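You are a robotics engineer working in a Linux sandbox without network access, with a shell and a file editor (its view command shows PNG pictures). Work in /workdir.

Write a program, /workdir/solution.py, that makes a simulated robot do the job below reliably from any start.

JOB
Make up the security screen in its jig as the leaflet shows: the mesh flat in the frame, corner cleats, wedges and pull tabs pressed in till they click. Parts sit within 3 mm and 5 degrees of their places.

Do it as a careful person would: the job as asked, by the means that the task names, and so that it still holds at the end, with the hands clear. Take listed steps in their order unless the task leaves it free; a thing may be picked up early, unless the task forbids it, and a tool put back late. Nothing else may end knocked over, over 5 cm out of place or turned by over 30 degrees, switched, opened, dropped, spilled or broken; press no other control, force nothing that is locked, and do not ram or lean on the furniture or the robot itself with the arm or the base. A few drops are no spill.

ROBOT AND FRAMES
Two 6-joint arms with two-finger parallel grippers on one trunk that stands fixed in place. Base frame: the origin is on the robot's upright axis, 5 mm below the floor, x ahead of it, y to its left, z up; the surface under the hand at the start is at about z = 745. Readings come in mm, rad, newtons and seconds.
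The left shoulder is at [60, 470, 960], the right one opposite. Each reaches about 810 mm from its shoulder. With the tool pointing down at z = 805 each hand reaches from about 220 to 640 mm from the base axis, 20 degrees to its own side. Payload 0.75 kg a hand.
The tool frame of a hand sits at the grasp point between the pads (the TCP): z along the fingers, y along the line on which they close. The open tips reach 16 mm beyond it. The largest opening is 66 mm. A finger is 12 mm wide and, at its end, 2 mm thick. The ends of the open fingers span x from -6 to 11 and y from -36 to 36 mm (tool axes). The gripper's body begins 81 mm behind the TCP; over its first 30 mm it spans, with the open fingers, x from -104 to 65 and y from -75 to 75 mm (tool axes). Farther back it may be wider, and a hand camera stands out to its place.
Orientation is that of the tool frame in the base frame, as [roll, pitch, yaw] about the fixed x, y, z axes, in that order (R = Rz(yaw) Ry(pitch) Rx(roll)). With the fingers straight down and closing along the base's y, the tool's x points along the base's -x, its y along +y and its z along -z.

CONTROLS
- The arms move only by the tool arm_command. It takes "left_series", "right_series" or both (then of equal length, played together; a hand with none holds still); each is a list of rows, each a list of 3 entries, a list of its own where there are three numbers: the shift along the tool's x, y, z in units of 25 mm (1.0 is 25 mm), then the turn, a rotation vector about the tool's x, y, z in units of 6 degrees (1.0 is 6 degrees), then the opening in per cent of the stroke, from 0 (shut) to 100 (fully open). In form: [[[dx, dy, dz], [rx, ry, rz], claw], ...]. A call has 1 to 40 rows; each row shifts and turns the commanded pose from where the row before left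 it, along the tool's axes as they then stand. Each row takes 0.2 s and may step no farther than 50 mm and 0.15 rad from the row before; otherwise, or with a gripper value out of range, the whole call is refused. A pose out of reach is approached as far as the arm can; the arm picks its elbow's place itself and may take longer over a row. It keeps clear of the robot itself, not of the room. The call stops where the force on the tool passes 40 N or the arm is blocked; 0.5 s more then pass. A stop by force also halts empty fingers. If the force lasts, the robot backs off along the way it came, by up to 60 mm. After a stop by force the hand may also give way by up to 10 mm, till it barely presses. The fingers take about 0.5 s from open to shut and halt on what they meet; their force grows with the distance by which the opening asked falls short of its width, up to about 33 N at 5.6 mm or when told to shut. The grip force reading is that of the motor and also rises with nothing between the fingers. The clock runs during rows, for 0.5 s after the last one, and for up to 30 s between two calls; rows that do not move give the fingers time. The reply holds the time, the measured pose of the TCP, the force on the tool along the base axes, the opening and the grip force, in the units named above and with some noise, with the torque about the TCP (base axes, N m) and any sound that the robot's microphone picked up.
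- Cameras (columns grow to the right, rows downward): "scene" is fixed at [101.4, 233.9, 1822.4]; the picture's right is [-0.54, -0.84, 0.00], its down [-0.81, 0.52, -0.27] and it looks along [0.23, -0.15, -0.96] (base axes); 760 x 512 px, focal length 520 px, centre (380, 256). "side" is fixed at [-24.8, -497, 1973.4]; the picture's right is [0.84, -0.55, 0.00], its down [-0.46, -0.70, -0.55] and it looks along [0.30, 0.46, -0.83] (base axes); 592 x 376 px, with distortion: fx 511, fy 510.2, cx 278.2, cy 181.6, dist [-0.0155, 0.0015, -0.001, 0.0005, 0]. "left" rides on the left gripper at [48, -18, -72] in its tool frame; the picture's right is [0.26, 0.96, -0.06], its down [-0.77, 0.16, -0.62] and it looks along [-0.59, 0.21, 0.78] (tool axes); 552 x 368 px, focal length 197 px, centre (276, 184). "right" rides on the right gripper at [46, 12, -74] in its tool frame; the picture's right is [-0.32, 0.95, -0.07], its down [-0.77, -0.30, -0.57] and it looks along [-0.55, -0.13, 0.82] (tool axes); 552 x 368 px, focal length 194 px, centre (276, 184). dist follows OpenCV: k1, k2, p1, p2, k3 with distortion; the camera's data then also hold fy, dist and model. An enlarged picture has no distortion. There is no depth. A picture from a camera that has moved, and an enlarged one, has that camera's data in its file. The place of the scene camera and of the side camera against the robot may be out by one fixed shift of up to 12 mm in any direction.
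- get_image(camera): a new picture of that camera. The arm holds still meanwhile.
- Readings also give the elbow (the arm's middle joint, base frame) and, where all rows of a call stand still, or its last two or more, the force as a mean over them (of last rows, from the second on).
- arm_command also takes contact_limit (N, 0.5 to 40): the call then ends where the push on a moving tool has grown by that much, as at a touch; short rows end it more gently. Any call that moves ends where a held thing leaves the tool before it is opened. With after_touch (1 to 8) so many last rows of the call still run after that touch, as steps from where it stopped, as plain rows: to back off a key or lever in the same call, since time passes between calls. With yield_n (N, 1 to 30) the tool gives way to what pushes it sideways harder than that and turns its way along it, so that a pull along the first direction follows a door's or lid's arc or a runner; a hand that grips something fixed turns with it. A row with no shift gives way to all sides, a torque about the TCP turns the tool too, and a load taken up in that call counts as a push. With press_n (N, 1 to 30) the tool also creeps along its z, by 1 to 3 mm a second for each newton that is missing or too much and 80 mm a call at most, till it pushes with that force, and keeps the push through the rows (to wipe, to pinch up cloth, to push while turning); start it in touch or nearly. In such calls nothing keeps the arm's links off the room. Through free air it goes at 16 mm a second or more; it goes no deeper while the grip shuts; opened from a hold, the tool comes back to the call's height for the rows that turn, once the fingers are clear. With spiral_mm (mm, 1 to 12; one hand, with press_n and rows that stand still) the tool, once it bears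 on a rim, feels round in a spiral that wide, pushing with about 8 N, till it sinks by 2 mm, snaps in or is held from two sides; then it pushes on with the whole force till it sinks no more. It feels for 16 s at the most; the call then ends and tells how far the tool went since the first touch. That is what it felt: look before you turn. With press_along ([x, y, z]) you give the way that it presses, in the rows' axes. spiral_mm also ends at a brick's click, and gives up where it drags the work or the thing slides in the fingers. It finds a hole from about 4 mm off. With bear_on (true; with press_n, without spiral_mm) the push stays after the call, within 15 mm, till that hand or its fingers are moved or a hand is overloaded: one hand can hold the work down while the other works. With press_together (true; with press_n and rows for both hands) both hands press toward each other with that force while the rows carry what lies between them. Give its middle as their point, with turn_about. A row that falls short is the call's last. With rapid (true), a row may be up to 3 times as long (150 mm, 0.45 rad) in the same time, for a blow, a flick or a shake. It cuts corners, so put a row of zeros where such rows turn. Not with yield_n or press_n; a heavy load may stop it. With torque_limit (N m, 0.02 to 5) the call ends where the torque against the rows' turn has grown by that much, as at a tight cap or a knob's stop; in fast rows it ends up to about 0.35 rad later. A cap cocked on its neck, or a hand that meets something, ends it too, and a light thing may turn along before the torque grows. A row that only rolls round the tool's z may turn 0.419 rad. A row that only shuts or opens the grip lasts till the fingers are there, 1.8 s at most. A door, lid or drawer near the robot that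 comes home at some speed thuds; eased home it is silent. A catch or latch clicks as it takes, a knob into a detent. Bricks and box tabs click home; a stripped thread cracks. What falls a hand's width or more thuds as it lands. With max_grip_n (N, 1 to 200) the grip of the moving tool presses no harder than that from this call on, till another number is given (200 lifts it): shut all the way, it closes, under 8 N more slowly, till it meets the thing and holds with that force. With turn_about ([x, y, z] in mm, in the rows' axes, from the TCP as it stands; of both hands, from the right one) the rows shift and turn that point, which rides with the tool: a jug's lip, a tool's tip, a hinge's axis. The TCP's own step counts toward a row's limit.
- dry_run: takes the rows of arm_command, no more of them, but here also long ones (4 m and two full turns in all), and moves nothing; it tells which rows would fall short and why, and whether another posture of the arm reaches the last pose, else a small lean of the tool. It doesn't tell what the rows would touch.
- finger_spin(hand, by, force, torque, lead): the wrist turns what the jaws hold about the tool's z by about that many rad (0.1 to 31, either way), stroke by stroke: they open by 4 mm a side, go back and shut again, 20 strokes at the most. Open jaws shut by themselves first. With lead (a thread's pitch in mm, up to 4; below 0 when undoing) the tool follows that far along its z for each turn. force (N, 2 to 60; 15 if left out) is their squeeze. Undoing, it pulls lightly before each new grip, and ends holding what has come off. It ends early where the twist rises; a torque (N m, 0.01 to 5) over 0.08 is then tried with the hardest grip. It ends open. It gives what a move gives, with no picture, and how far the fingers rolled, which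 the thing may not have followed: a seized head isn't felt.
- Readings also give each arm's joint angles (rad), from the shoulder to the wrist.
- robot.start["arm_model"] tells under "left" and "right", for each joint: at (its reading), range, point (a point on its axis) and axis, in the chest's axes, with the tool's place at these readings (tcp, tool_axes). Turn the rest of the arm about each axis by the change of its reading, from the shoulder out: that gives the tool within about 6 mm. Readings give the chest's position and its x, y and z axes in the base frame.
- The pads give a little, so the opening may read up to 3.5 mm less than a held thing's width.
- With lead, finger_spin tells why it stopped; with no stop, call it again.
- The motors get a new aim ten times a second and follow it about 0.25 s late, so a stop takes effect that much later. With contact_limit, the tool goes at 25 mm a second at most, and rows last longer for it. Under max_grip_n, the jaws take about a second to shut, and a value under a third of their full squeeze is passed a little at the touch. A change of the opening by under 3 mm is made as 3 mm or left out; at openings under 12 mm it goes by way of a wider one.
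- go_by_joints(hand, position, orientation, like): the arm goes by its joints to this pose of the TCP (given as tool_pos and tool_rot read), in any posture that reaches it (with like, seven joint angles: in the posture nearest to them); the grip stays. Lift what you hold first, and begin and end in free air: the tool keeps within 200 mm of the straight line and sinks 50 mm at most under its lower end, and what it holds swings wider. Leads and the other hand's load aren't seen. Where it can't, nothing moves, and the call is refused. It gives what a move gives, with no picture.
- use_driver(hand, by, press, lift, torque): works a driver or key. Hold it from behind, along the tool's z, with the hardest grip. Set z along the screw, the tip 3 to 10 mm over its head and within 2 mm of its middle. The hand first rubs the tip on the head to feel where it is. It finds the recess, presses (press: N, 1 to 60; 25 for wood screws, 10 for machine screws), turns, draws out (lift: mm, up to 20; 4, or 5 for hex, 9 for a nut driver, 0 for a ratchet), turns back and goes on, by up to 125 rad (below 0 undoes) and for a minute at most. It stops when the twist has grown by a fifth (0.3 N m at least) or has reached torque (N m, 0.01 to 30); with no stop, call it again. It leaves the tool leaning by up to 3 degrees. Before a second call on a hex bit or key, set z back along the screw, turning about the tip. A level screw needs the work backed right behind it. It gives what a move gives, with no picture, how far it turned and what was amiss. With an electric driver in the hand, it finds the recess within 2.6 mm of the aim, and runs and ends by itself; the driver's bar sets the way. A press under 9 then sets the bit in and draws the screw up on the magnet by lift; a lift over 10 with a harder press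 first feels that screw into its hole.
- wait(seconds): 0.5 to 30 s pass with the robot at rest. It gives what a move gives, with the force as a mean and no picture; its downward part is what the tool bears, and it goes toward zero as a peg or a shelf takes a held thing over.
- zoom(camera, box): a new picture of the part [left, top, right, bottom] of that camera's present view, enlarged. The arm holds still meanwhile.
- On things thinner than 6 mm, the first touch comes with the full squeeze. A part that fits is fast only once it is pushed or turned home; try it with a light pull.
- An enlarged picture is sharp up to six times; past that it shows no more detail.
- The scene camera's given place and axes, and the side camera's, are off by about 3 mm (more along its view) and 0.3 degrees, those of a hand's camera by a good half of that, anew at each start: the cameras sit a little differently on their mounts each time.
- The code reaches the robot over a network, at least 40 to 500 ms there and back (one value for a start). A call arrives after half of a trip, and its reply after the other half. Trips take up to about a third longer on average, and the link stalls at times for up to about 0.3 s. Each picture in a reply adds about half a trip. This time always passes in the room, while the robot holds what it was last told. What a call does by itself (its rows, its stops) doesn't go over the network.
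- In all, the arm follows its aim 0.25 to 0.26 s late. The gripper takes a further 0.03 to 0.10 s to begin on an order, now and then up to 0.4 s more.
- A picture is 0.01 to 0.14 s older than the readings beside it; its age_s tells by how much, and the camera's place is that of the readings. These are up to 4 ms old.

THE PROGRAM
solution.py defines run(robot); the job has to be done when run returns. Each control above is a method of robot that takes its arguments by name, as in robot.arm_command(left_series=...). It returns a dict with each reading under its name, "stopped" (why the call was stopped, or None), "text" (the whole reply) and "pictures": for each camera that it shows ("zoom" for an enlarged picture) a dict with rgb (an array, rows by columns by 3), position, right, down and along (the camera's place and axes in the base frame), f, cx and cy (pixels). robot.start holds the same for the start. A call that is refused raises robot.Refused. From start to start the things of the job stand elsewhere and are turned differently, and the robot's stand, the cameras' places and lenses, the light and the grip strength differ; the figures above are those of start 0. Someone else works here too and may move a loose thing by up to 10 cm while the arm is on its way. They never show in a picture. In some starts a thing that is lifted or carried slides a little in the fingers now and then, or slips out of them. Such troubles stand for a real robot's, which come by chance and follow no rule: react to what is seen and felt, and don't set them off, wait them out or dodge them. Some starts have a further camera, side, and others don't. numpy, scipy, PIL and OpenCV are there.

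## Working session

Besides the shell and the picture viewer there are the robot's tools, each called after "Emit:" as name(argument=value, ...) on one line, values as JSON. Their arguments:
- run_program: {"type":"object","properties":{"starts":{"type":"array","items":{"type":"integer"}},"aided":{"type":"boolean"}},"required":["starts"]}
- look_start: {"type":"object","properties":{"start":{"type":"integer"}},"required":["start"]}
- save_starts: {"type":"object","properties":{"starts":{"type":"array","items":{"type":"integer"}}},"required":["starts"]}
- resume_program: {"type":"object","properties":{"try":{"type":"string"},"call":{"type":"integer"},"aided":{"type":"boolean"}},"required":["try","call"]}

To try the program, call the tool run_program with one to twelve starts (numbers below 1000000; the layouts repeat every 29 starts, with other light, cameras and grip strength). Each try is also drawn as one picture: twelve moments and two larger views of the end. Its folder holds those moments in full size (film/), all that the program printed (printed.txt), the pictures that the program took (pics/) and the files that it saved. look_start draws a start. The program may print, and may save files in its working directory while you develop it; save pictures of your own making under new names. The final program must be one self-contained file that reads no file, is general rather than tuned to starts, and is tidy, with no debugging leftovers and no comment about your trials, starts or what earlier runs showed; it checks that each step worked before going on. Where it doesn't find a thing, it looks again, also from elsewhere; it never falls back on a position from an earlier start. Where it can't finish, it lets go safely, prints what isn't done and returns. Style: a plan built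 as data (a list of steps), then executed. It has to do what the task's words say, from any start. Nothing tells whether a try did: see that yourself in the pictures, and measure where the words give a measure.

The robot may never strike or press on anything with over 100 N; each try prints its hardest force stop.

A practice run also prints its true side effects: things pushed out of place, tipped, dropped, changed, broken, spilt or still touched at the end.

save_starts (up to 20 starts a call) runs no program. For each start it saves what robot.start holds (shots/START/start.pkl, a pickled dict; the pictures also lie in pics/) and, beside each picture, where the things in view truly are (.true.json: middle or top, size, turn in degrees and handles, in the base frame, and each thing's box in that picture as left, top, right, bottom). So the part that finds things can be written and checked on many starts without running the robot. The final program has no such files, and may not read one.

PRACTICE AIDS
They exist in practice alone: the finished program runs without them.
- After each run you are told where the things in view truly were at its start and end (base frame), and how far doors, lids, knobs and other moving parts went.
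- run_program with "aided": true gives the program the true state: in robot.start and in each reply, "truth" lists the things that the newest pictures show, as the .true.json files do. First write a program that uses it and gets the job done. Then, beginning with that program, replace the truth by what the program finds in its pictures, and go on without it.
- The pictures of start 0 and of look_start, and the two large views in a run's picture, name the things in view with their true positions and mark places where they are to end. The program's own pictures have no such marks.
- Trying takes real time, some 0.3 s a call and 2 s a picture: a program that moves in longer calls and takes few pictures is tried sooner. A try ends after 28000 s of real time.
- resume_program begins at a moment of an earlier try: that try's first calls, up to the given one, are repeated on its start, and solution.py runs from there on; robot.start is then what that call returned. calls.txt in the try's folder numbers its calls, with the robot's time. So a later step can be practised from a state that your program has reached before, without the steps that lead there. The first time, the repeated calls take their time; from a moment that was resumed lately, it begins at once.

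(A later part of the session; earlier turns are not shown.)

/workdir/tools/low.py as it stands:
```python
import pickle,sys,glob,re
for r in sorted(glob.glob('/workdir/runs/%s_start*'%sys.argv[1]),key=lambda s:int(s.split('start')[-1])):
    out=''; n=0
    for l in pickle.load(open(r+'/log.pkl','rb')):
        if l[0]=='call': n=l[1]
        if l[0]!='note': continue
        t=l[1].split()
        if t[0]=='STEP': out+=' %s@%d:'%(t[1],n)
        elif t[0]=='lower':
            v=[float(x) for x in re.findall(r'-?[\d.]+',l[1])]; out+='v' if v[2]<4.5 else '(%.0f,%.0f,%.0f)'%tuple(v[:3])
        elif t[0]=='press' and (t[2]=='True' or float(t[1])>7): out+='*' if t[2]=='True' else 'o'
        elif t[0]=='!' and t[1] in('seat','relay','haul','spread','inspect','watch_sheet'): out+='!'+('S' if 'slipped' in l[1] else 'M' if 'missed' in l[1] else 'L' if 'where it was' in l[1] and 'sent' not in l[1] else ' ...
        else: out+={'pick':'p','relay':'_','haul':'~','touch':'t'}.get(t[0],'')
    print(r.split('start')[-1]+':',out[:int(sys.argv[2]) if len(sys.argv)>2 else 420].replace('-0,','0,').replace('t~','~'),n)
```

Emit:
run_program(starts=[8,12,0,1,3,4,5,9], aided=true)

```text
start 8: the program crashed; ended at 1726 s after 1001 calls; force stops 7, the hardest at 51 N; side effects: none; picture: runs/021_start8/film.png
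truly, at the start (base frame, mm): long frame bar middle [570.0, 437.0, 743.0], turned -93.0 degrees; short frame bar middle [505.0, 291.0, 743.0], turned 86.0 degrees; long frame bar middle [700.0, 468.0, 743.0], turned -61.0 degrees; short frame bar middle [398.0, 334.0, 743.0], turned -84.0 degrees; steel mesh sheet middle [670.0, -276.0, 763.0], turned 71.0 degrees; corner cleat middle [345.0, 523.0, 744.0], turned -177.0 degrees; long mesh wedge middle [525.0, -280.0, 753.0], turned -88.0 degrees; corner cleat middle [337.0, 365.0, 744.0], turned -119.0 degrees; short mesh wedge middle [380.0, -40.0, 744.0], turned -42.0 degrees; pull tab middle [322.0, -120.0, 743.0], turned -106.0 degrees; corner cleat middle [338.0, 268.0, 744.0], turned -63.0 degrees; long mesh wedge middle [481.0, -282.0, 753.0], turned -88.0 degrees; corner cleat middle [337.0, 164.0, 744.0], turned 16.0 degrees; short mesh wedge middle [334.0, -238.0, 744.0], turned 102.0 degrees; pull tab middle [375.0, -154.0, 743.0], turned -162.0 degrees; wedge board middle [458.0, -283.0, 744.0], turned -88.0 degrees
truly, at the end (base frame, mm): long frame bar middle [614.0, 50.0, 756.0], turned 96.0 degrees; short frame bar middle [551.0, -65.0, 756.0], turned 6.0 degrees; long frame bar middle [462.0, 35.0, 756.0], turned -84.0 degrees; short frame bar middle [528.0, 150.0, 756.0], turned -174.0 degrees; steel mesh sheet middle [670.0, -276.0, 763.0], turned 71.0 degrees; corner cleat middle [345.0, 523.0, 744.0], turned -177.0 degrees; long mesh wedge middle [455.0, -17.0, 768.0], turned 96.0 degrees; corner cleat middle [334.0, 363.0, 744.0], turned -127.0 degrees; short mesh wedge middle [380.0, -68.0, 744.0], turned -69.0 degrees; pull tab middle [322.0, -120.0, 743.0], turned -106.0 degrees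; corner cleat middle [327.0, 263.0, 744.0], turned -81.0 degrees; long mesh wedge middle [620.0, -132.0, 744.0], turned -170.0 degrees; corner cleat middle [337.0, 164.0, 744.0], turned 16.0 degrees; short mesh wedge middle [334.0, -238.0, 744.0], turned 102.0 degrees; pull tab middle [375.0, -154.0, 743.0], turned -162.0 degrees; wedge board middle [457.0, -283.0, 744.0], turned -88.0 degrees
right short bar: the left arm was stopped in row 6 (left hand): the force on the tool passed its limit at 43 N (the readings are from after the stop)
right short bar: the left arm was stopped in row 1 (left hand): the force on the tool passed its limit at 51 N (the readings are from after the stop)
far long wedge: the long wedge slipped out of the fingers
far long wedge: the long wedge is not where it was
far long wedge: the long wedge is not where it was
far long wedge: the long wedge is not where it was
far long wedge: the long wedge is not where it was
far long wedge: the long wedge is not where it was
far long wedge: the long wedge is not where it was
far long wedge: the long wedge is not where it was
FAILED far long wedge it has not worked after many attempts
near long wedge: the long wedge is not where it was
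near long wedge: the long wedge slipped out of the fingers
near long wedge: the long wedge does not go in
near long wedge: the long wedge does not go in
near long wedge: the long wedge does not go in
near long wedge: the long wedge does not go in
near long wedge: the long wedge does not go in
call cap

start 12: the program crashed; ended at 657 s after 351 calls; force stops 0; side effects: none; picture: runs/021_start12/film.png
truly, at the start (base frame, mm): long frame bar middle [654.0, 299.0, 742.0], turned -107.0 degrees; short frame bar middle [425.0, 299.0, 742.0], turned -98.0 degrees; long frame bar middle [356.0, 318.0, 742.0], turned 89.0 degrees; short frame bar middle [526.0, 303.0, 742.0], turned -78.0 degrees; steel mesh sheet middle [596.0, -310.0, 764.0], turned 107.0 degrees; corner cleat middle [321.0, 479.0, 743.0], turned 169.0 degrees; long mesh wedge middle [452.0, -293.0, 752.0], turned -66.0 degrees; corner cleat middle [297.0, 316.0, 743.0], turned -110.0 degrees; short mesh wedge middle [343.0, -263.0, 752.0], turned 113.0 degrees; pull tab middle [312.0, 125.0, 742.0], turned -35.0 degrees; corner cleat middle [325.0, -54.0, 743.0], turned -18.0 degrees; long mesh wedge middle [611.0, -143.0, 742.0], turned 14.0 degrees; corner cleat middle [349.0, 34.0, 743.0], turned -119.0 degrees; short mesh wedge middle [331.0, -346.0, 752.0], turned -66.0 degrees; pull tab middle [328.0, -162.0, 742.0], turned 115.0 degrees; wedge board middle [392.0, -320.0, 743.0], turned -66.0 degrees
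truly, at the end (base frame, mm): long frame bar middle [416.0, -2.0, 755.0], turned -85.0 degrees; short frame bar middle [501.0, -102.0, 755.0], turned 5.0 degrees; long frame bar middle [566.0, 12.0, 755.0], turned 95.0 degrees; short frame bar middle [481.0, 111.0, 755.0], turned -175.0 degrees; steel mesh sheet middle [596.0, -310.0, 764.0], turned 107.0 degrees; corner cleat middle [321.0, 479.0, 743.0], turned 169.0 degrees; long mesh wedge middle [560.0, 11.0, 763.0], turned -85.0 degrees; corner cleat middle [297.0, 316.0, 743.0], turned -110.0 degrees; short mesh wedge middle [343.0, -264.0, 752.0], turned 113.0 degrees; pull tab middle [312.0, 125.0, 742.0], turned -35.0 degrees; corner cleat middle [325.0, -54.0, 743.0], turned -18.0 degrees; long mesh wedge middle [613.0, -147.0, 742.0], turned 17.0 degrees; corner cleat middle [349.0, 34.0, 743.0], turned -119.0 degrees; short mesh wedge middle [331.0, -347.0, 752.0], turned -66.0 degrees; pull tab middle [328.0, -162.0, 742.0], turned 115.0 degrees; leaflet middle [824.0, 36.0, 870.0], turned -85.0 degrees
far long wedge: the long wedge slipped out of the fingers
far long wedge: the long wedge was missed by the fingers
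far long wedge: the long wedge is not where it was
Traceback (most recent call last):
  File "solution.py", line 2239, in run
    try: _run(Rec(robot))
         ~~~~^^^^^^^^^^^^
  File "solution.py", line 2096, in run
    fitter.carry_out(step)
    ~~~~~~~~~~~~~~~~^^^^^^
  File "solution.py", line 2203, in carry_out2
    try: _co2(f,step)
         ~~~~^^^^^^^^
  File "solution.py", line 2152, in carry_out
    note('STEP',k,step.title); _co(f,step); save_state(f)
                                            ~~~~~~~~~~^^^
  File "solution.py", line 2123, in save_state
    LOG.append(('state',pickle.dumps((A,T,(b.footprints,np.packbits(b.beyond_table),b.earlier.tones.astype('f2')),b.scale,{k:v.pose for k,v in b.fixtures.items()}))))
                        ~~~~~~~~~~~~^^^^^^^^^^^^^^^^^^^^^^^^^^^^^^^^^^^^^^^^^^^^^^^^^^^^^^^^^^^^^^^^^^^^^^^^^^^^^^^^^^^^^^^^^^^^^^^^^^^^^^^^^^^^^^^^^^^^^^^^^^^^^^^^
_pickle.PicklingError: Can't pickle <class '<run_path>.Fitter'>: import of module '<run_path>' failed

start 0: the program crashed; ended at 374 s after 223 calls; force stops 0; side effects: none; picture: runs/021_start0/film.png
truly, at the start (base frame, mm): long frame bar middle [675.0, 393.0, 752.0], turned 54.0 degrees; short frame bar middle [364.0, 419.0, 752.0], turned -74.0 degrees; long frame bar middle [510.0, 473.0, 752.0], turned -66.0 degrees; short frame bar middle [299.0, 354.0, 752.0], turned -75.0 degrees; steel mesh sheet middle [523.0, -199.0, 772.0], turned -80.0 degrees; corner cleat middle [291.0, 573.0, 753.0], turned 123.0 degrees; long mesh wedge middle [398.0, -228.0, 761.0], turned -85.0 degrees; corner cleat middle [224.0, 391.0, 753.0], turned 1.0 degrees; short mesh wedge middle [314.0, -235.0, 761.0], turned 95.0 degrees; pull tab middle [292.0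, -8.0, 752.0], turned -11.0 degrees; corner cleat middle [287.0, 169.0, 753.0], turned 87.0 degrees; long mesh wedge middle [356.0, -231.0, 761.0], turned -85.0 degrees; corner cleat middle [252.0, 77.0, 753.0], turned 25.0 degrees; short mesh wedge middle [473.0, -66.0, 752.0], turned 3.0 degrees; pull tab middle [294.0, -72.0, 752.0], turned -77.0 degrees; wedge board middle [335.0, -233.0, 753.0], turned -85.0 degrees
truly, at the end (base frame, mm): long frame bar middle [383.0, 96.0, 764.0], turned -85.0 degrees; short frame bar middle [446.0, 205.0, 764.0], turned -175.0 degrees; long frame bar middle [527.0, 110.0, 764.0], turned 95.0 degrees; short frame bar middle [465.0, 2.0, 764.0], turned 5.0 degrees; steel mesh sheet middle [523.0, -199.0, 772.0], turned -80.0 degrees; corner cleat middle [291.0, 573.0, 753.0], turned 123.0 degrees; long mesh wedge middle [399.0, -228.0, 761.0], turned -86.0 degrees; corner cleat middle [224.0, 391.0, 753.0], turned 1.0 degrees; short mesh wedge middle [315.0, -235.0, 761.0], turned 94.0 degrees; pull tab middle [292.0, -8.0, 752.0], turned -11.0 degrees; corner cleat middle [287.0, 169.0, 753.0], turned 87.0 degrees; long mesh wedge middle [521.0, 109.0, 771.0], turned -85.0 degrees; corner cleat middle [252.0, 77.0, 753.0], turned 25.0 degrees; short mesh wedge middle [473.0, -66.0, 752.0], turned 3.0 degrees; pull tab middle [294.0, -72.0, 752.0], turned -77.0 degrees; leaflet middle [704.0, -3.0, 873.0], turned -81.0 degrees
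far long wedge: the long wedge slipped out of the fingers
Traceback (most recent call last):
  File "solution.py", line 2239, in run
    try: _run(Rec(robot))
         ~~~~^^^^^^^^^^^^
  File "solution.py", line 2096, in run
    fitter.carry_out(step)
    ~~~~~~~~~~~~~~~~^^^^^^
  File "solution.py", line 2203, in carry_out2
    try: _co2(f,step)
         ~~~~^^^^^^^^
  File "solution.py", line 2152, in carry_out
    note('STEP',k,step.title); _co(f,step); save_state(f)
                                            ~~~~~~~~~~^^^
  File "solution.py", line 2123, in save_state
    LOG.append(('state',pickle.dumps((A,T,(b.footprints,np.packbits(b.beyond_table),b.earlier.tones.astype('f2')),b.scale,{k:v.pose for k,v in b.fixtures.items()}))))
                        ~~~~~~~~~~~~^^^^^^^^^^^^^^^^^^^^^^^^^^^^^^^^^^^^^^^^^^^^^^^^^^^^^^^^^^^^^^^^^^^^^^^^^^^^^^^^^^^^^^^^^^^^^^^^^^^^^^^^^^^^^^^^^^^^^^^^^^^^^^^^
_pickle.PicklingError: Can't pickle <class '<run_path>.Fitter'>: import of module '<run_path>' failed

start 1: the program ran to its end; ended at 627 s after 366 calls; force stops 0; side effects: none; picture: runs/021_start1/film.png
truly, at the start (base frame, mm): long frame bar middle [493.0, 303.0, 748.0], turned -98.0 degrees; short frame bar middle [563.0, 285.0, 748.0], turned 74.0 degrees; long frame bar middle [668.0, 284.0, 748.0], turned -92.0 degrees; short frame bar middle [376.0, 269.0, 748.0], turned -73.0 degrees; steel mesh sheet middle [599.0, -198.0, 770.0], turned -120.0 degrees; corner cleat middle [348.0, 444.0, 748.0], turned 139.0 degrees; long mesh wedge middle [466.0, -270.0, 757.0], turned -75.0 degrees; corner cleat middle [380.0, 41.0, 748.0], turned 116.0 degrees; short mesh wedge middle [390.0, -291.0, 757.0], turned 105.0 degrees; pull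 tab middle [313.0, 42.0, 747.0], turned -80.0 degrees; corner cleat middle [323.0, 258.0, 748.0], turned -85.0 degrees; long mesh wedge middle [428.0, -281.0, 757.0], turned -75.0 degrees; corner cleat middle [325.0, 177.0, 748.0], turned -179.0 degrees; short mesh wedge middle [353.0, -105.0, 748.0], turned 37.0 degrees; pull tab middle [377.0, 108.0, 747.0], turned 97.0 degrees; wedge board middle [409.0, -286.0, 748.0], turned -75.0 degrees
truly, at the end (base frame, mm): long frame bar middle [594.0, 15.0, 759.0], turned 95.0 degrees; short frame bar middle [535.0, -87.0, 768.0], turned 6.0 degrees; long frame bar middle [457.0, 3.0, 759.0], turned -85.0 degrees; short frame bar middle [517.0, 105.0, 759.0], turned -175.0 degrees; steel mesh sheet middle [599.0, -198.0, 770.0], turned -121.0 degrees; corner cleat middle [348.0, 444.0, 748.0], turned 139.0 degrees; long mesh wedge middle [466.0, -270.0, 757.0], turned -75.0 degrees; corner cleat middle [380.0, 41.0, 748.0], turned 116.0 degrees; short mesh wedge middle [390.0, -291.0, 757.0], turned 105.0 degrees; pull tab middle [313.0, 42.0, 747.0], turned -80.0 degrees; corner cleat middle [323.0, 258.0, 748.0], turned -85.0 degrees; long mesh wedge middle [428.0, -281.0, 757.0], turned -75.0 degrees; corner cleat middle [325.0, 177.0, 748.0], turned -179.0 degrees; short mesh wedge middle [353.0, -105.0, 748.0], turned 37.0 degrees; pull tab middle [377.0, 108.0, 747.0], turned 97.0 degrees
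Giving up: it has not worked after many attempts.
Not done: right short bar, far long wedge, near long wedge, right short wedge, left short wedge

start 3: the program crashed; ended at 327 s after 207 calls; force stops 0; side effects: the hand isn't clear of ss wedge0; picture: runs/021_start3/film.png
truly, at the start (base frame, mm): long frame bar middle [632.0, 351.0, 756.0], turned -99.0 degrees; short frame bar middle [506.0, 390.0, 756.0], turned 74.0 degrees; long frame bar middle [398.0, 357.0, 756.0], turned 74.0 degrees; short frame bar middle [325.0, 328.0, 756.0], turned -113.0 degrees; steel mesh sheet middle [532.0, -178.0, 775.0], turned -65.0 degrees; corner cleat middle [315.0, 549.0, 757.0], turned -100.0 degrees; long mesh wedge middle [373.0, -280.0, 765.0], turned -102.0 degrees; corner cleat middle [579.0, 29.0, 757.0], turned 59.0 degrees; short mesh wedge middle [294.0, -263.0, 765.0], turned 78.0 degrees; pull tab middle [279.0, 170.0, 756.0], turned -10.0 degrees; corner cleat middle [240.0, 224.0, 757.0], turned 84.0 degrees; long mesh wedge middle [333.0, -272.0, 765.0], turned -102.0 degrees; corner cleat middle [261.0, -64.0, 757.0], turned -32.0 degrees; short mesh wedge middle [267.0, -140.0, 756.0], turned 171.0 degrees; pull tab middle [255.0, 469.0, 756.0], turned 52.0 degrees; mesh rest middle [537.0, -177.0, 762.0], turned -82.0 degrees
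truly, at the end (base frame, mm): long frame bar middle [374.0, 62.0, 768.0], turned -93.0 degrees; short frame bar middle [448.0, 157.0, 768.0], turned 177.0 degrees; long frame bar middle [511.0, 56.0, 768.0], turned 87.0 degrees; short frame bar middle [437.0, -39.0, 768.0], turned -3.0 degrees; steel mesh sheet middle [532.0, -178.0, 775.0], turned -65.0 degrees; corner cleat middle [315.0, 549.0, 757.0], turned -100.0 degrees; long mesh wedge middle [505.0, 56.0, 775.0], turned -93.0 degrees; corner cleat middle [579.0, 29.0, 757.0], turned 59.0 degrees; short mesh wedge middle [294.0, -263.0, 765.0], turned 78.0 degrees; pull tab middle [279.0, 170.0, 756.0], turned -10.0 degrees; corner cleat middle [240.0, 224.0, 757.0], turned 84.0 degrees; long mesh wedge middle [333.0, -271.0, 765.0], turned -102.0 degrees; corner cleat middle [261.0, -64.0, 757.0], turned -32.0 degrees; short mesh wedge middle [267.0, -140.0, 756.0], turned 171.0 degrees; pull tab middle [255.0, 469.0, 756.0], turned 52.0 degrees; mesh rest middle [537.0, -177.0, 762.0], turned -82.0 degrees
far long wedge: the long wedge slipped out of the fingers
Traceback (most recent call last):
  File "solution.py", line 2239, in run
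    try: _run(Rec(robot))
         ~~~~^^^^^^^^^^^^
  File "solution.py", line 2096, in run
    fitter.carry_out(step)
    ~~~~~~~~~~~~~~~~^^^^^^
  File "solution.py", line 2203, in carry_out2
    try: _co2(f,step)
         ~~~~^^^^^^^^
  File "solution.py", line 2152, in carry_out
    note('STEP',k,step.title); _co(f,step); save_state(f)
                                            ~~~~~~~~~~^^^
  File "solution.py", line 2123, in save_state
    LOG.append(('state',pickle.dumps((A,T,(b.footprints,np.packbits(b.beyond_table),b.earlier.tones.astype('f2')),b.scale,{k:v.pose for k,v in b.fixtures.items()}))))
                        ~~~~~~~~~~~~^^^^^^^^^^^^^^^^^^^^^^^^^^^^^^^^^^^^^^^^^^^^^^^^^^^^^^^^^^^^^^^^^^^^^^^^^^^^^^^^^^^^^^^^^^^^^^^^^^^^^^^^^^^^^^^^^^^^^^^^^^^^^^^^
_pickle.PicklingError: Can't pickle <class '<run_path>.Fitter'>: import of module '<run_path>' failed

start 4: the program crashed; ended at 794 s after 399 calls; force stops 0; side effects: ss wedge0 was dropped, not set down; picture: runs/021_start4/film.png
truly, at the start (base frame, mm): long frame bar middle [470.0, 408.0, 744.0], turned 97.0 degrees; short frame bar middle [675.0, 153.0, 744.0], turned -81.0 degrees; long frame bar middle [583.0, 329.0, 744.0], turned -83.0 degrees; short frame bar middle [390.0, 325.0, 744.0], turned -112.0 degrees; steel mesh sheet middle [614.0, -211.0, 764.0], turned -116.0 degrees; corner cleat middle [334.0, -138.0, 745.0], turned 22.0 degrees; long mesh wedge middle [448.0, -315.0, 753.0], turned -98.0 degrees; corner cleat middle [362.0, 144.0, 745.0], turned 30.0 degrees; short mesh wedge middle [464.0, -153.0, 744.0], turned -174.0 degrees; pull tab middle [308.0, 203.0, 744.0], turned -114.0 degrees; corner cleat middle [376.0, 26.0, 745.0], turned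 -98.0 degrees; long mesh wedge middle [410.0, -295.0, 753.0], turned -97.0 degrees; corner cleat middle [304.0, 44.0, 745.0], turned 77.0 degrees; short mesh wedge middle [328.0, -285.0, 753.0], turned 83.0 degrees; pull tab middle [339.0, 466.0, 744.0], turned 124.0 degrees; wedge board middle [389.0, -293.0, 745.0], turned -97.0 degrees
truly, at the end (base frame, mm): long frame bar middle [579.0, 15.0, 756.0], turned 89.0 degrees; short frame bar middle [506.0, -84.0, 756.0], turned -1.0 degrees; long frame bar middle [437.0, 17.0, 756.0], turned -91.0 degrees; short frame bar middle [509.0, 116.0, 756.0], turned 179.0 degrees; steel mesh sheet middle [614.0, -211.0, 764.0], turned -116.0 degrees; corner cleat middle [334.0, -138.0, 745.0], turned 22.0 degrees; long mesh wedge middle [501.0, -274.0, 744.0], turned -71.0 degrees; corner cleat middle [362.0, 144.0, 745.0], turned 30.0 degrees; short mesh wedge middle [464.0, -153.0, 744.0], turned -174.0 degrees; pull tab middle [308.0, 203.0, 744.0], turned -114.0 degrees; corner cleat middle [376.0, 26.0, 745.0], turned -98.0 degrees; long mesh wedge middle [572.0, 15.0, 763.0], turned 89.0 degrees; corner cleat middle [304.0, 44.0, 745.0], turned 77.0 degrees; short mesh wedge middle [327.0, -284.0, 753.0], turned 82.0 degrees; pull tab middle [339.0, 466.0, 744.0], turned 124.0 degrees; leaflet middle [835.0, -32.0, 860.0], turned -94.0 degrees
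far long wedge: the long wedge slipped out of the fingers
Traceback (most recent call last):
  File "solution.py", line 2239, in run
    try: _run(Rec(robot))
         ~~~~^^^^^^^^^^^^
  File "solution.py", line 2096, in run
    fitter.carry_out(step)
    ~~~~~~~~~~~~~~~~^^^^^^
  File "solution.py", line 2203, in carry_out2
    try: _co2(f,step)
         ~~~~^^^^^^^^
  File "solution.py", line 2152, in carry_out
    note('STEP',k,step.title); _co(f,step); save_state(f)
                                            ~~~~~~~~~~^^^
  File "solution.py", line 2123, in save_state
    LOG.append(('state',pickle.dumps((A,T,(b.footprints,np.packbits(b.beyond_table),b.earlier.tones.astype('f2')),b.scale,{k:v.pose for k,v in b.fixtures.items()}))))
                        ~~~~~~~~~~~~^^^^^^^^^^^^^^^^^^^^^^^^^^^^^^^^^^^^^^^^^^^^^^^^^^^^^^^^^^^^^^^^^^^^^^^^^^^^^^^^^^^^^^^^^^^^^^^^^^^^^^^^^^^^^^^^^^^^^^^^^^^^^^^^
_pickle.PicklingError: Can't pickle <class '<run_path>.Fitter'>: import of module '<run_path>' failed

start 5: the program crashed; ended at 568 s after 289 calls; force stops 0; side effects: the hand isn't clear of ss wedge0; picture: runs/021_start5/film.png
truly, at the start (base frame, mm): long frame bar middle [448.0, 195.0, 746.0], turned -101.0 degrees; short frame bar middle [573.0, 142.0, 746.0], turned 93.0 degrees; long frame bar middle [505.0, 220.0, 746.0], turned 79.0 degrees; short frame bar middle [634.0, 198.0, 746.0], turned -77.0 degrees; steel mesh sheet middle [586.0, -474.0, 766.0], turned 70.0 degrees; corner cleat middle [428.0, 47.0, 746.0], turned -55.0 degrees; long mesh wedge middle [407.0, -451.0, 755.0], turned -103.0 degrees; corner cleat middle [388.0, 247.0, 746.0], turned -97.0 degrees; short mesh wedge middle [408.0, -305.0, 746.0], turned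 176.0 degrees; pull tab middle [379.0, 413.0, 745.0], turned 39.0 degrees; corner cleat middle [331.0, -192.0, 746.0], turned 88.0 degrees; long mesh wedge middle [367.0, -442.0, 755.0], turned -103.0 degrees; corner cleat middle [343.0, -47.0, 746.0], turned -60.0 degrees; short mesh wedge middle [298.0, -298.0, 746.0], turned -127.0 degrees; pull tab middle [359.0, 115.0, 745.0], turned 73.0 degrees
truly, at the end (base frame, mm): long frame bar middle [587.0, -145.0, 757.0], turned 84.0 degrees; short frame bar middle [527.0, -37.0, 757.0], turned 174.0 degrees; long frame bar middle [446.0, -129.0, 757.0], turned -96.0 degrees; short frame bar middle [506.0, -237.0, 757.0], turned -6.0 degrees; steel mesh sheet middle [586.0, -474.0, 766.0], turned 70.0 degrees; corner cleat middle [428.0, 47.0, 746.0], turned -55.0 degrees; long mesh wedge middle [581.0, -144.0, 765.0], turned 84.0 degrees; corner cleat middle [388.0, 247.0, 746.0], turned -97.0 degrees; short mesh wedge middle [408.0, -305.0, 746.0], turned 176.0 degrees; pull tab middle [379.0, 413.0, 745.0], turned 39.0 degrees; corner cleat middle [331.0, -192.0, 746.0], turned 88.0 degrees; long mesh wedge middle [366.0, -442.0, 755.0], turned -103.0 degrees; corner cleat middle [343.0, -47.0, 746.0], turned -60.0 degrees; short mesh wedge middle [298.0, -298.0, 746.0], turned -127.0 degrees; pull tab middle [359.0, 118.0, 745.0], turned 71.0 degrees; leaflet middle [791.0, -145.0, 870.0], turned -108.0 degrees
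far long wedge: the long wedge slipped out of the fingers
Traceback (most recent call last):
  File "solution.py", line 2239, in run
    try: _run(Rec(robot))
         ~~~~^^^^^^^^^^^^
  File "solution.py", line 2096, in run
    fitter.carry_out(step)
    ~~~~~~~~~~~~~~~~^^^^^^
  File "solution.py", line 2203, in carry_out2
    try: _co2(f,step)
         ~~~~^^^^^^^^
  File "solution.py", line 2152, in carry_out
    note('STEP',k,step.title); _co(f,step); save_state(f)
                                            ~~~~~~~~~~^^^
  File "solution.py", line 2123, in save_state
    LOG.append(('state',pickle.dumps((A,T,(b.footprints,np.packbits(b.beyond_table),b.earlier.tones.astype('f2')),b.scale,{k:v.pose for k,v in b.fixtures.items()}))))
                        ~~~~~~~~~~~~^^^^^^^^^^^^^^^^^^^^^^^^^^^^^^^^^^^^^^^^^^^^^^^^^^^^^^^^^^^^^^^^^^^^^^^^^^^^^^^^^^^^^^^^^^^^^^^^^^^^^^^^^^^^^^^^^^^^^^^^^^^^^^^^
_pickle.PicklingError: Can't pickle <class '<run_path>.Fitter'>: import of module '<run_path>' failed

start 9: the program crashed; ended at 1938 s after 908 calls; force stops 0; side effects: the hand isn't clear of ss wedge3; picture: runs/021_start9/film.png
truly, at the start (base frame, mm): long frame bar middle [465.0, 392.0, 743.0], turned 105.0 degrees; short frame bar middle [550.0, 469.0, 743.0], turned 94.0 degrees; long frame bar middle [628.0, 418.0, 743.0], turned -92.0 degrees; short frame bar middle [371.0, 507.0, 743.0], turned 106.0 degrees; steel mesh sheet middle [558.0, -196.0, 761.0], turned -78.0 degrees; corner cleat middle [268.0, 503.0, 744.0], turned -48.0 degrees; long mesh wedge middle [450.0, -239.0, 754.0], turned -85.0 degrees; corner cleat middle [389.0, 299.0, 744.0], turned -87.0 degrees; short mesh wedge middle [360.0, -247.0, 754.0], turned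 95.0 degrees; pull tab middle [353.0, 87.0, 743.0], turned -150.0 degrees; corner cleat middle [301.0, 310.0, 744.0], turned -58.0 degrees; long mesh wedge middle [657.0, -118.0, 744.0], turned 85.0 degrees; corner cleat middle [311.0, 15.0, 744.0], turned 93.0 degrees; short mesh wedge middle [315.0, -251.0, 754.0], turned 95.0 degrees; pull tab middle [312.0, 190.0, 743.0], turned -111.0 degrees; wedge board middle [382.0, -245.0, 745.0], turned -85.0 degrees
truly, at the end (base frame, mm): long frame bar middle [576.0, 109.0, 756.0], turned 95.0 degrees; short frame bar middle [487.0, 213.0, 756.0], turned -175.0 degrees; long frame bar middle [420.0, 96.0, 756.0], turned -85.0 degrees; short frame bar middle [509.0, -7.0, 756.0], turned 5.0 degrees; steel mesh sheet middle [556.0, -196.0, 761.0], turned -79.0 degrees; corner cleat middle [268.0, 503.0, 744.0], turned -48.0 degrees; long mesh wedge middle [506.0, -140.0, 769.0], turned 2.0 degrees; corner cleat middle [389.0, 299.0, 744.0], turned -87.0 degrees; short mesh wedge middle [383.0, -109.0, 745.0], turned -3.0 degrees; pull tab middle [353.0, 87.0, 743.0], turned -150.0 degrees; corner cleat middle [301.0, 310.0, 744.0], turned -58.0 degrees; long mesh wedge middle [416.0, 60.0, 771.0], turned 98.0 degrees; corner cleat middle [311.0, 15.0, 744.0], turned 93.0 degrees; short mesh wedge middle [508.0, 0.0, 765.0], turned -175.0 degrees; pull tab middle [312.0, 190.0, 743.0], turned -111.0 degrees; mesh rest middle [561.0, -192.0, 748.0], turned -94.0 degrees
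far long wedge: the long wedge slipped out of the fingers
far long wedge: the long wedge is not where it was
far long wedge: the long wedge is not where it was
far long wedge: the long wedge is not where it was
far long wedge: the long wedge is not where it was
far long wedge: the long wedge is not where it was
far long wedge: the long wedge is not where it was
far long wedge: the long wedge is not where it was
FAILED far long wedge it has not worked after many attempts
near long wedge: the long wedge is not where it was
near long wedge: the long wedge is not where it was
near long wedge: no long wedge is to be found
FAILED near long wedge it has not worked after many attempts
right short wedge: the short wedge slipped out of the fingers
Traceback (most recent call last):
  File "solution.py", line 2239, in run
    try: _run(Rec(robot))
         ~~~~^^^^^^^^^^^^
  File "solution.py", line 2096, in run
    fitter.carry_out(step)
    ~~~~~~~~~~~~~~~~^^^^^^
  File "solution.py", line 2203, in carry_out2
    try: _co2(f,step)
         ~~~~^^^^^^^^
  File "solution.py", line 2152, in carry_out
    note('STEP',k,step.title); _co(f,step); save_state(f)
                                            ~~~~~~~~~~^^^
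  File "solution.py", line 2123, in save_state
    LOG.append(('state',pickle.dumps((A,T,(b.footprints,np.packbits(b.beyond_table),b.earlier.tones.astype('f2')),b.scale,{k:v.pose for k,v in b.fixtures.items()}))))
                        ~~~~~~~~~~~~^^^^^^^^^^^^^^^^^^^^^^^^^^^^^^^^^^^^^^^^^^^^^^^^^^^^^^^^^^^^^^^^^^^^^^^^^^^^^^^^^^^^^^^^^^^^^^^^^^^^^^^^^^^^^^^^^^^^^^^^^^^^^^^^
_pickle.PicklingError: Can't pickle <class '<run_path>.Fitter'>: import of module '<run_path>' failed
```

```bash
cd /workdir; python3 tools/low.py 021 700; cat tools/show.py; cat tools/pics.py; cat tools/tr.py; cat tools/rep.py
```

```text
0:  0@0:pv 1@62:pv 2@89:pv 3@120:pv 4@145:p!Spvot* 223
1:  0@0:pv 1@59:pv 2@96:pv 3@123:pv_p(1,2,4)pvpvpvpvpvpvpv 366
3:  0@0:pv 1@60:pv 2@95:pv 3@117:pv 4@148:!Spv* 207
4:  0@0:pv 1@67:pv 2@118:pv 3@172:~pv_pv 4@263:p!Spvot* 399
5:  0@0:pv_pv 1@101:pv_pv 2@155:pv 3@191:pv_pv 4@233:p!Spv* 289
8:  0@0:pv 1@68:pv 2@114:pv 3@154:p!Kpv_pv 4@278:p!Spv_!L!L!L!L!L!L!L 5@441:!Lp!Sp(2,-3,9)(1,-2,7)o(2,-5,6)o(2,-4,6)o(2,-3,6)o!vp(2,-3,8)(2,-2,8)(3,-3,8)(3,-3,8)(2,-3,8)!vp(2,-2,9)(3,-3,9)(2,-2,10)(2,-3,9)(2,-2,9)!vp(1,-2,8)o(2,-2,8)(2,-3,8)(2,-3,8)(2,-2,8)!vp(2,-2,8)(2,-2,8)(2,-3,8)(2,-2,8)(2,-2,8)!v 1001
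9:  0@0:pv 1@63:pv 2@99:pv 3@123:pv 4@163:p!Spv_!L!L!L!L!L!L!L 5@619:!L!L 6@749:p!Spv_pv* 908
12:  0@0:pv 1@62:pv 2@105:pv 3@135:pv_pv 4@200:p!S!Mpv_!Lpvot* 351
import pickle,sys,numpy as np,glob
np.set_printoptions(linewidth=200,suppress=True,precision=1)
L=pickle.load(open(glob.glob('/workdir/runs/%s*/log.pkl'%sys.argv[1])[0] if '_' not in sys.argv[1] else '/workdir/runs/%s/log.pkl'%sys.argv[1],'rb')); a,b=(int(x) for x in (sys.argv[2:4] or (0,99999))); n=0; mode=sys.argv[4] if len(sys.argv)>4 else 'nm'
for l in L:
    if l[0]=='call': n=l[1]
    if not a<=n<=b: continue
    if l[0]=='note' and 'n' in mode or l[0]=='move' and 'v' in mode: print(n,l[1])
    if l[0]=='state' and 's' in mode: print(n,'state')
    if l[0]=='match' and 'm' in mode: print(n,'  ',l[1],'%.2f/%d'%l[2:4],np.r_[l[4][:3],np.degrees(l[4][3:])])
    if l[0]=='call':
        r=l[4]
        if isinstance(r,str): print(n,'REFUSED',l[2],r); continue
        extra=[t for t in r['text'].split('\n') if not t.startswith(('left_','right_','chest','time','stops so far','left joints allow','right joints allow'))] if l[2] in('arm_command','go_by_joints') else []
        if extra or r.get('stopped'): print(n,l[2],r.get('stopped'),extra)
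        if 'c' in mode and l[2]=='arm_command':
            h='left' if 'left_series' in l[3] else 'right'; print(n,'.'.join(l[5][-4:-1]),h[0],len(l[3][h+'_series']),r['time'],r[h+'_tool_pos'],'F',r[h+'_force'],'w',r[h+'_grip_width'])
exec(open('/workdir/dev/env.py').read())
L=loadlog(sys.argv[1]); N=[n for a in sys.argv[2].split(',') for n in picnums(L,int(a.split('-')[0]),int(a.split('-')[-1]))]
cols=int(sys.argv[3]) if len(sys.argv)>3 else 3
sheet([label(bright(logpic(L,n)),str(n)) for n in N],cols,min(552,1500//cols))
import pickle,sys,re
L=pickle.load(open('/workdir/runs/%s/log.pkl'%sys.argv[1].replace('s','_start'),'rb')); a,b=int(sys.argv[2]),int(sys.argv[3]); seen=set()
for l in L:
    if l[0]=='call' and a<=l[1]<=b and isinstance(l[4],dict):
        new=[t for t in ('%s y%d t%d %s'%(' '.join('%d'%c for c in t['centre']),t['yaw'],t['tilt'],'-'.join('%d'%z for z in t['foot_top_z'])) for t in l[4].get('truth',[]) if re.search(sys.argv[4],t['name'])) if t not in seen]
        seen|=set(new)
        if new: print(l[1],' | '.join(new))
exec(open('/workdir/dev/env.py').read())
# usage: rep.py filter run:calls ...   (flag r: match again)
ims=[]; again='r' in sys.argv
for a in sys.argv[2:]:
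    if ':' not in a: continue
    R=Replay(a.split(':')[0].replace('s','_start'))
    for c in a.split(':')[1].split(','):
        seen=set()
        for n,l in R.pick(sys.argv[1],int(c.split('-')[0]),int(c.split('-')[-1])):
            if n not in seen or 'a' in sys.argv: ims+=[R.draw(n,l,again,k) for k in range(len(l[5][0]))]
            seen.add(n)
cols=2 if len(ims) in(1,2,4) else 3 if len(ims)<=9 else 4
sheet(ims[:16],cols,min(552,1400//cols))
```

```bash
cd /workdir; python3 tools/show.py 021_start1 123 260 n | cut -c1-170; python3 tools/tr.py 021s1 100 260 'short frame'
```

```text
123    review True [-0.2 -0.5  0.3 -0.1 -0.   0. ] TRUE d[-2  0 -1] tilt 0 vs 0
123    seat left cost 0.0 at [ 0.  17.   2.9] z [-10.   0.] off [-0.2 -0.5  0.3 -0.1 -0.   0. ] click False
123 STEP 3 right short bar
126    survey sb1.7[564 285 749]
135    watch_load TRUE d[-1  0 -1] tilt 1 vs 1
135    pick w 33.2 in hand [ 0.8  0.1  1.  -0.7 -0.2  0. ]
137    watch_load TRUE d[-2  0 -1] tilt 1 vs 1
139    watch_load TRUE d[-2 -1 -1] tilt 0 vs 0
140    lower [ 0.2 -1.3 -0.1  0.1  0.2  0.2]
142    relay left cost 3.5 at [ 0.  17.   3.7] z [-20.   0.] to [461.3  -5.  773.2]
163    watch_load TRUE d[-2 -1 -1] tilt 1 vs 1
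163    pick w 33.2 in hand [ 1.1  0.1  1.3 -0.1  0.  -0.2]
166    watch_load TRUE d[-2 -1 -1] tilt 1 vs 0
168    watch_load TRUE d[-2 -1 -1] tilt 0 vs 0
171    watch_load TRUE d[-2 -1 -1] tilt 0 vs 0
174    lower [ 1.   1.5  4.5  0.  -0.4  0.4]
176    press 6.0 False
177    watch_load TRUE d[-2 -1 -1] tilt 3 vs 4
180    review True [ 0.6  0.9  8.5 -6.7 -6.5  0.1] TRUE d[-2 -1  0] tilt 11 vs 9
180    seat right cost 0.2 at [ 0.  17.   3.7] z [20.  0.] off [ 0.6  0.9  8.5 -6.7 -6.5  0.1] click False
188    watch_load TRUE d[-2  0 -1] tilt 10 vs 11
188    pick w 33.2 in hand [ 2.4  0.2  2.7  0.3 -0.2  0.2]
190    watch_load TRUE d[-2 -1 -1] tilt 0 vs 0
194    watch_load TRUE d[-2 -1 -1] tilt 0 vs 0
200    watch_load TRUE d[-2  0 -1] tilt 1 vs 0
202    watch_load TRUE d[-2 -1 -1] tilt 0 vs 0
204    watch_load TRUE d[-2 -1 -1] tilt 0 vs 0
207    lower [ 1.   1.6  3.9 -0.  -0.3  0.3]
209    press 6.0 False
210    watch_load TRUE d[-2 -1 -1] tilt 3 vs 4
213    review True [ 0.3  1.6  8.2 -7.1 -6.7  0.6] TRUE d[-2 -1  0] tilt 11 vs 10
213    seat right cost 0.2 at [-13.2  17.    2.9] z [10.  0.] off [ 0.3  1.6  8.2 -7.1 -6.7  0.6] click False
221    watch_load TRUE d[-2 -1 -1] tilt 10 vs 10
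221    pick w 33.2 in hand [-0.5  0.1  0.7  0.4  0.2  0.2]
223    watch_load TRUE d[-2 -1 -1] tilt 0 vs 0
227    watch_load TRUE d[-2 -1  0] tilt 0 vs 0
230    lower [ 2.   2.1  4.2  0.3 -0.6  0.1]
232    press 6.0 False
233    watch_load TRUE d[-3 -1  0] tilt 3 vs 3
236    review True [ 0.5  1.6  8.3 -8.9 -6.   0.6] TRUE d[-2 -1  0] tilt 12 vs 11
236    seat right cost 0.2 at [-13.2  17.    2.9] z [10.  0.] off [ 0.5  1.6  8.3 -8.9 -6.   0.6] click False
245    watch_load TRUE d[-2 -1  0] tilt 11 vs 12
245    pick w 33.2 in hand [-0.   0.1  1.1  0.2  0.5 -0.2]
247    watch_load TRUE d[-2  0 -1] tilt 0 vs 0
253    watch_load TRUE d[-3 -1 -1] tilt 0 vs 0
256    lower [ 0.6  0.3  4.  -0.  -0.3  0.2]
258    press 6.0 False
259    watch_load TRUE d[-2  0 -1] tilt 4 vs 4
100 563 285 748 y74 t0 741-754 | 376 269 748 y-73 t0 741-754
108 374 270 781 y-73 t0 774-788
110 514 105 793 y-175 t1 785-800
111 514 106 793 y-175 t1 785-800
112 517 106 778 y-175 t1 770-785
113 517 106 777 y-175 t1 769-785
115 518 105 762 y-175 t1 755-769
116 518 105 761 y-175 t1 752-769
118 518 105 760 y-175 t1 752-769
119 517 105 759 y-175 t0 752-766
133 562 286 748 y74 t0 741-754
134 558 288 776 y74 t1 769-784
135 558 288 777 y74 t1 769-784
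136 456 -5 794 y80 t1 787-802
138 459 -6 779 y80 t0 772-786
140 459 -6 772 y80 t0 765-779
141 459 -6 772 y80 t0 766-779
161 460 -6 772 y80 t0 765-779
162 457 -9 800 y81 t1 792-808
164 512 -78 868 y-57 t24 832-904
165 534 -90 796 y5 t1 788-803
166 534 -90 795 y5 t1 787-803
167 534 -89 778 y5 t0 771-785
168 534 -90 777 y5 t0 770-784
169 534 -88 777 y5 t1 770-784
171 534 -89 777 y5 t0 770-784
172 535 -87 765 y5 t2 755-775
174 535 -87 764 y5 t3 752-775
175 535 -87 763 y5 t3 752-775
178 535 -87 768 y6 t11 748-788
186 537 -86 768 y6 t11 748-788
187 534 -88 795 y5 t10 776-814
189 535 -88 793 y5 t0 786-801
190 535 -88 793 y5 t0 786-800
191 535 -90 777 y5 t0 771-784
192 535 -89 778 y5 t0 771-785
193 535 -90 779 y5 t0 772-785
195 534 -88 777 y5 t0 770-784
196 532 -89 778 y5 t1 770-785
197 535 -88 780 y5 t0 773-786
198 535 -91 779 y5 t0 772-785
199 535 -89 776 y5 t0 768-783
200 534 -89 774 y5 t1 767-782
205 535 -87 764 y5 t3 752-776
211 535 -86 768 y6 t11 748-787
219 535 -87 767 y6 t10 748-785
220 534 -88 795 y5 t10 777-812
221 534 -88 796 y5 t10 778-813
222 535 -91 795 y5 t0 788-802
224 533 -89 778 y5 t0 771-785
225 536 -90 777 y5 t0 770-784
226 534 -90 777 y5 t0 770-785
227 535 -90 778 y5 t0 770-785
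228 536 -88 764 y5 t4 752-776
231 536 -88 764 y5 t3 752-775
234 535 -86 768 y6 t13 748-787
235 535 -86 768 y6 t12 748-787
243 535 -86 767 y6 t12 748-786
244 534 -87 795 y6 t11 777-813
246 535 -88 795 y5 t0 788-802
247 535 -87 795 y5 t0 788-802
248 535 -88 777 y5 t0 770-784
249 536 -88 778 y5 t0 771-785
251 537 -88 778 y5 t0 771-785
252 535 -88 780 y5 t0 773-787
254 535 -88 764 y5 t3 752-776
257 536 -87 763 y5 t3 752-775
258 536 -87 763 y5 t4 751-775
260 534 -86 767 y6 t11 748-787
```

```bash
cd /workdir; python3 tools/tr.py 021s1 50 260 'long frame' | tail -12; python3 tools/pics.py 021_start1 171,177,180,213 2; python3 tools/show.py 021_start1 1 123 n | grep -E "review|seat" | cut -c1-150
```

```text
81 457 3 771 y-85 t1 764-779
82 458 3 771 y-85 t1 764-779
83 458 2 773 y-85 t1 766-781
84 459 3 772 y-85 t1 765-780
85 458 3 772 y-85 t1 765-780
87 458 2 771 y-85 t0 763-778
88 457 3 769 y-85 t0 762-776
89 458 3 761 y-85 t1 752-769
90 458 3 759 y-85 t1 752-766
94 458 3 759 y-85 t0 752-766
220 457 3 759 y-85 t0 752-766
257 594 15 759 y95 t1 752-766
59    review True [-0.2 -0.2  0.1  0.3 -0.  -0. ] TRUE d[-1  0 -1] tilt 0 vs 0
59    seat left cost 3.9 at [49.1 17.   7.6] z [-28. -10.] off [-0.2 -0.2  0.1  0.3 -0.  -0. ] click False
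96    review True [-0.5 -0.1 -0.1 -0.3  0.  -0.1] TRUE d[-2  0 -1] tilt 0 vs 0
96    seat left cost 2.6 at [-18.9  17.    6.1] z [10. 11.] off [-0.5 -0.1 -0.1 -0.3  0.  -0.1] click False
123    review True [-0.2 -0.5  0.3 -0.1 -0.   0. ] TRUE d[-2  0 -1] tilt 0 vs 0
123    seat left cost 0.0 at [ 0.  17.   2.9] z [-10.   0.] off [-0.2 -0.5  0.3 -0.1 -0.   0. ] click False
```

View /tmp/a.png

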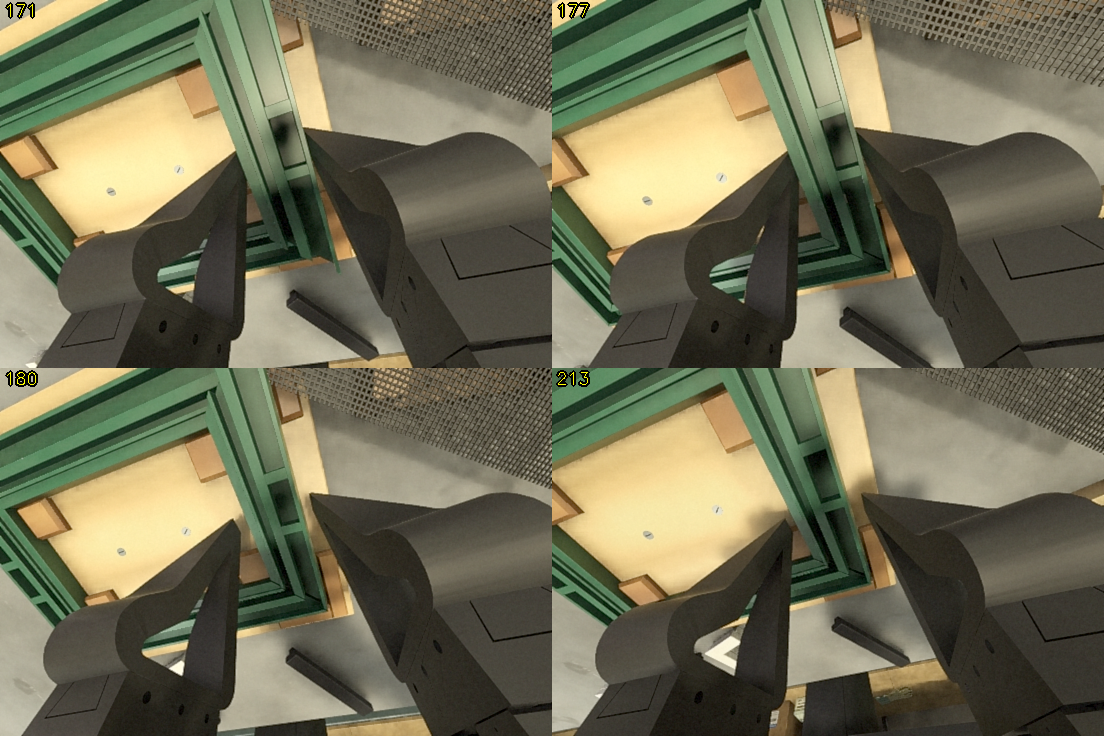

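```bash
cd /workdir; python3 tools/show.py 021_start8 278 400 n | cut -c1-150 | grep -v "! pick\|! seat\|! relay"; python3 tools/tr.py 021s8 278 400 'long mesh'; echo; python3 tools/show.py 021_start9 163 330 n | cut -c1-150| grep -v "! pick\|! seat\|! relay"; python3 tools/tr.py 021s9 163 330 'long mesh'
```

```text
278    review True [-0.4 -0.2  1.7 -1.3  0.1  0.2] TRUE d[ 9 -7 -8] tilt 0 vs 1
278    seat right cost 0.3 at [ 0.  18.9  3.7] z [20.  0.] off [-0.4 -0.2  1.7 -1.3  0.1  0.2] click False
278 STEP 4 far long wedge
281    survey lw1.7[ 516 -271  759] lw1.5[ 472 -273  759]
291    watch_load TRUE d[ 9 -8 -7] tilt 1 vs 3
291    pick w 15.6 in hand [ 0.  -0.2 -0.2  0.8 -0.5 -0.1]
293    DROP [ 488.5 -124.1  805.4]
302    survey lw1.5[ 562 -120  750] lw1.7[ 471 -273  759]
311    watch_load TRUE d[ 9 -8 -6] tilt 1 vs 1
311    pick w 15.6 in hand [ 1.3 -0.2 -1.5 -0.4 -0.6  0.3]
313    watch_load TRUE d[ 8 -7 -6] tilt 0 vs 0
315    watch_load TRUE d[ 9 -8 -5] tilt 1 vs 0
316    lower [ 1.8  2.4 -0.1  0.5 -0.4 -0.1]
318    relay right cost 6.8 at [-73.5   0.    9.1] z [0. 0.] to [457.3  -3.6 777.2]
331    survey lw1.7[ 471 -273  759] lw1.2[457  -3 777]
352    survey lw1.7[ 471 -273  759] lw1.2[457  -3 777]
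373    survey lw1.6[ 471 -273  759] lw1.2[457  -3 777]
394    survey lw1.7[ 471 -273  759] lw1.2[457  -3 777]
278 525 -280 753 y-88 t0 745-761 | 481 -282 753 y-88 t0 745-761
289 525 -280 753 y-89 t0 745-761
290 523 -281 783 y-88 t1 775-792 | 480 -282 753 y-88 t0 745-761
291 523 -281 785 y-88 t1 776-793
292 573 -129 794 y12 t3 782-806
293 572 -128 744 y12 t0 736-751
310 568 -130 772 y12 t1 763-781
312 469 -13 796 y100 t0 788-804
313 469 -13 795 y100 t0 787-803
314 467 -12 778 y100 t1 769-786
316 466 -11 772 y100 t1 763-780
317 465 -11 771 y100 t0 763-779

163    review True [ 0.1 -0.1 -0.4  0.2  0.1  0.2] TRUE d[ -4 -11  -6] tilt 0 vs 0
163    seat left cost 2.3 at [-15.   19.3   6.9] z [35. -5.] off [ 0.1 -0.1 -0.4  0.2  0.1  0.2] click False
163 STEP 4 far long wedge
179    survey lw1.6[ 660 -105  750] lw1.5[ 456 -225  760]
199    watch_load TRUE d[ -7 -11  -7] tilt 0 vs 3
199    pick w 16.1 in hand [-0.2 -0.5  0.2  0.8 -0.1  0.3]
201    DROP [441.4 -94.2 805.6]
248    survey lw1.6[ 660 -105  750]
258    watch_load TRUE d[ -5 -14  -5] tilt 1 vs 1
258    pick w 17.1 in hand [-1.9 -0.1 -0.1 -1.6  0.3 -0.5]
260    watch_load TRUE d[ -4 -11  -5] tilt 0 vs 0
262    watch_load TRUE d[ -5 -11  -5] tilt 1 vs 1
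263    lower [ 1.4  3.5 -0.1  0.8  0.   0.7]
265    relay right cost 8.6 at [-75.2   0.   11.1] z [ 20. -13.] to [426.3  70.8 778. ]
324    survey lw1.0[427  70 774]
163 450 -239 754 y-85 t0 746-762 | 657 -118 744 y85 t0 736-752
198 448 -239 785 y-85 t0 776-793
200 509 -138 795 y-16 t2 784-806
201 509 -138 771 y-16 t0 762-779
252 509 -138 771 y-16 t0 763-779
255 514 -138 789 y-17 t13 756-823
256 513 -137 774 y-17 t2 761-786 | 658 -118 744 y85 t0 736-753
257 513 -136 771 y-18 t0 762-779 | 654 -119 770 y85 t1 760-780
258 653 -120 770 y85 t1 760-780
259 425 59 796 y99 t0 788-804
261 424 59 779 y100 t1 770-788
263 422 61 772 y101 t7 763-781
264 423 61 772 y101 t0 764-780
265 423 61 772 y100 t0 764-780
```

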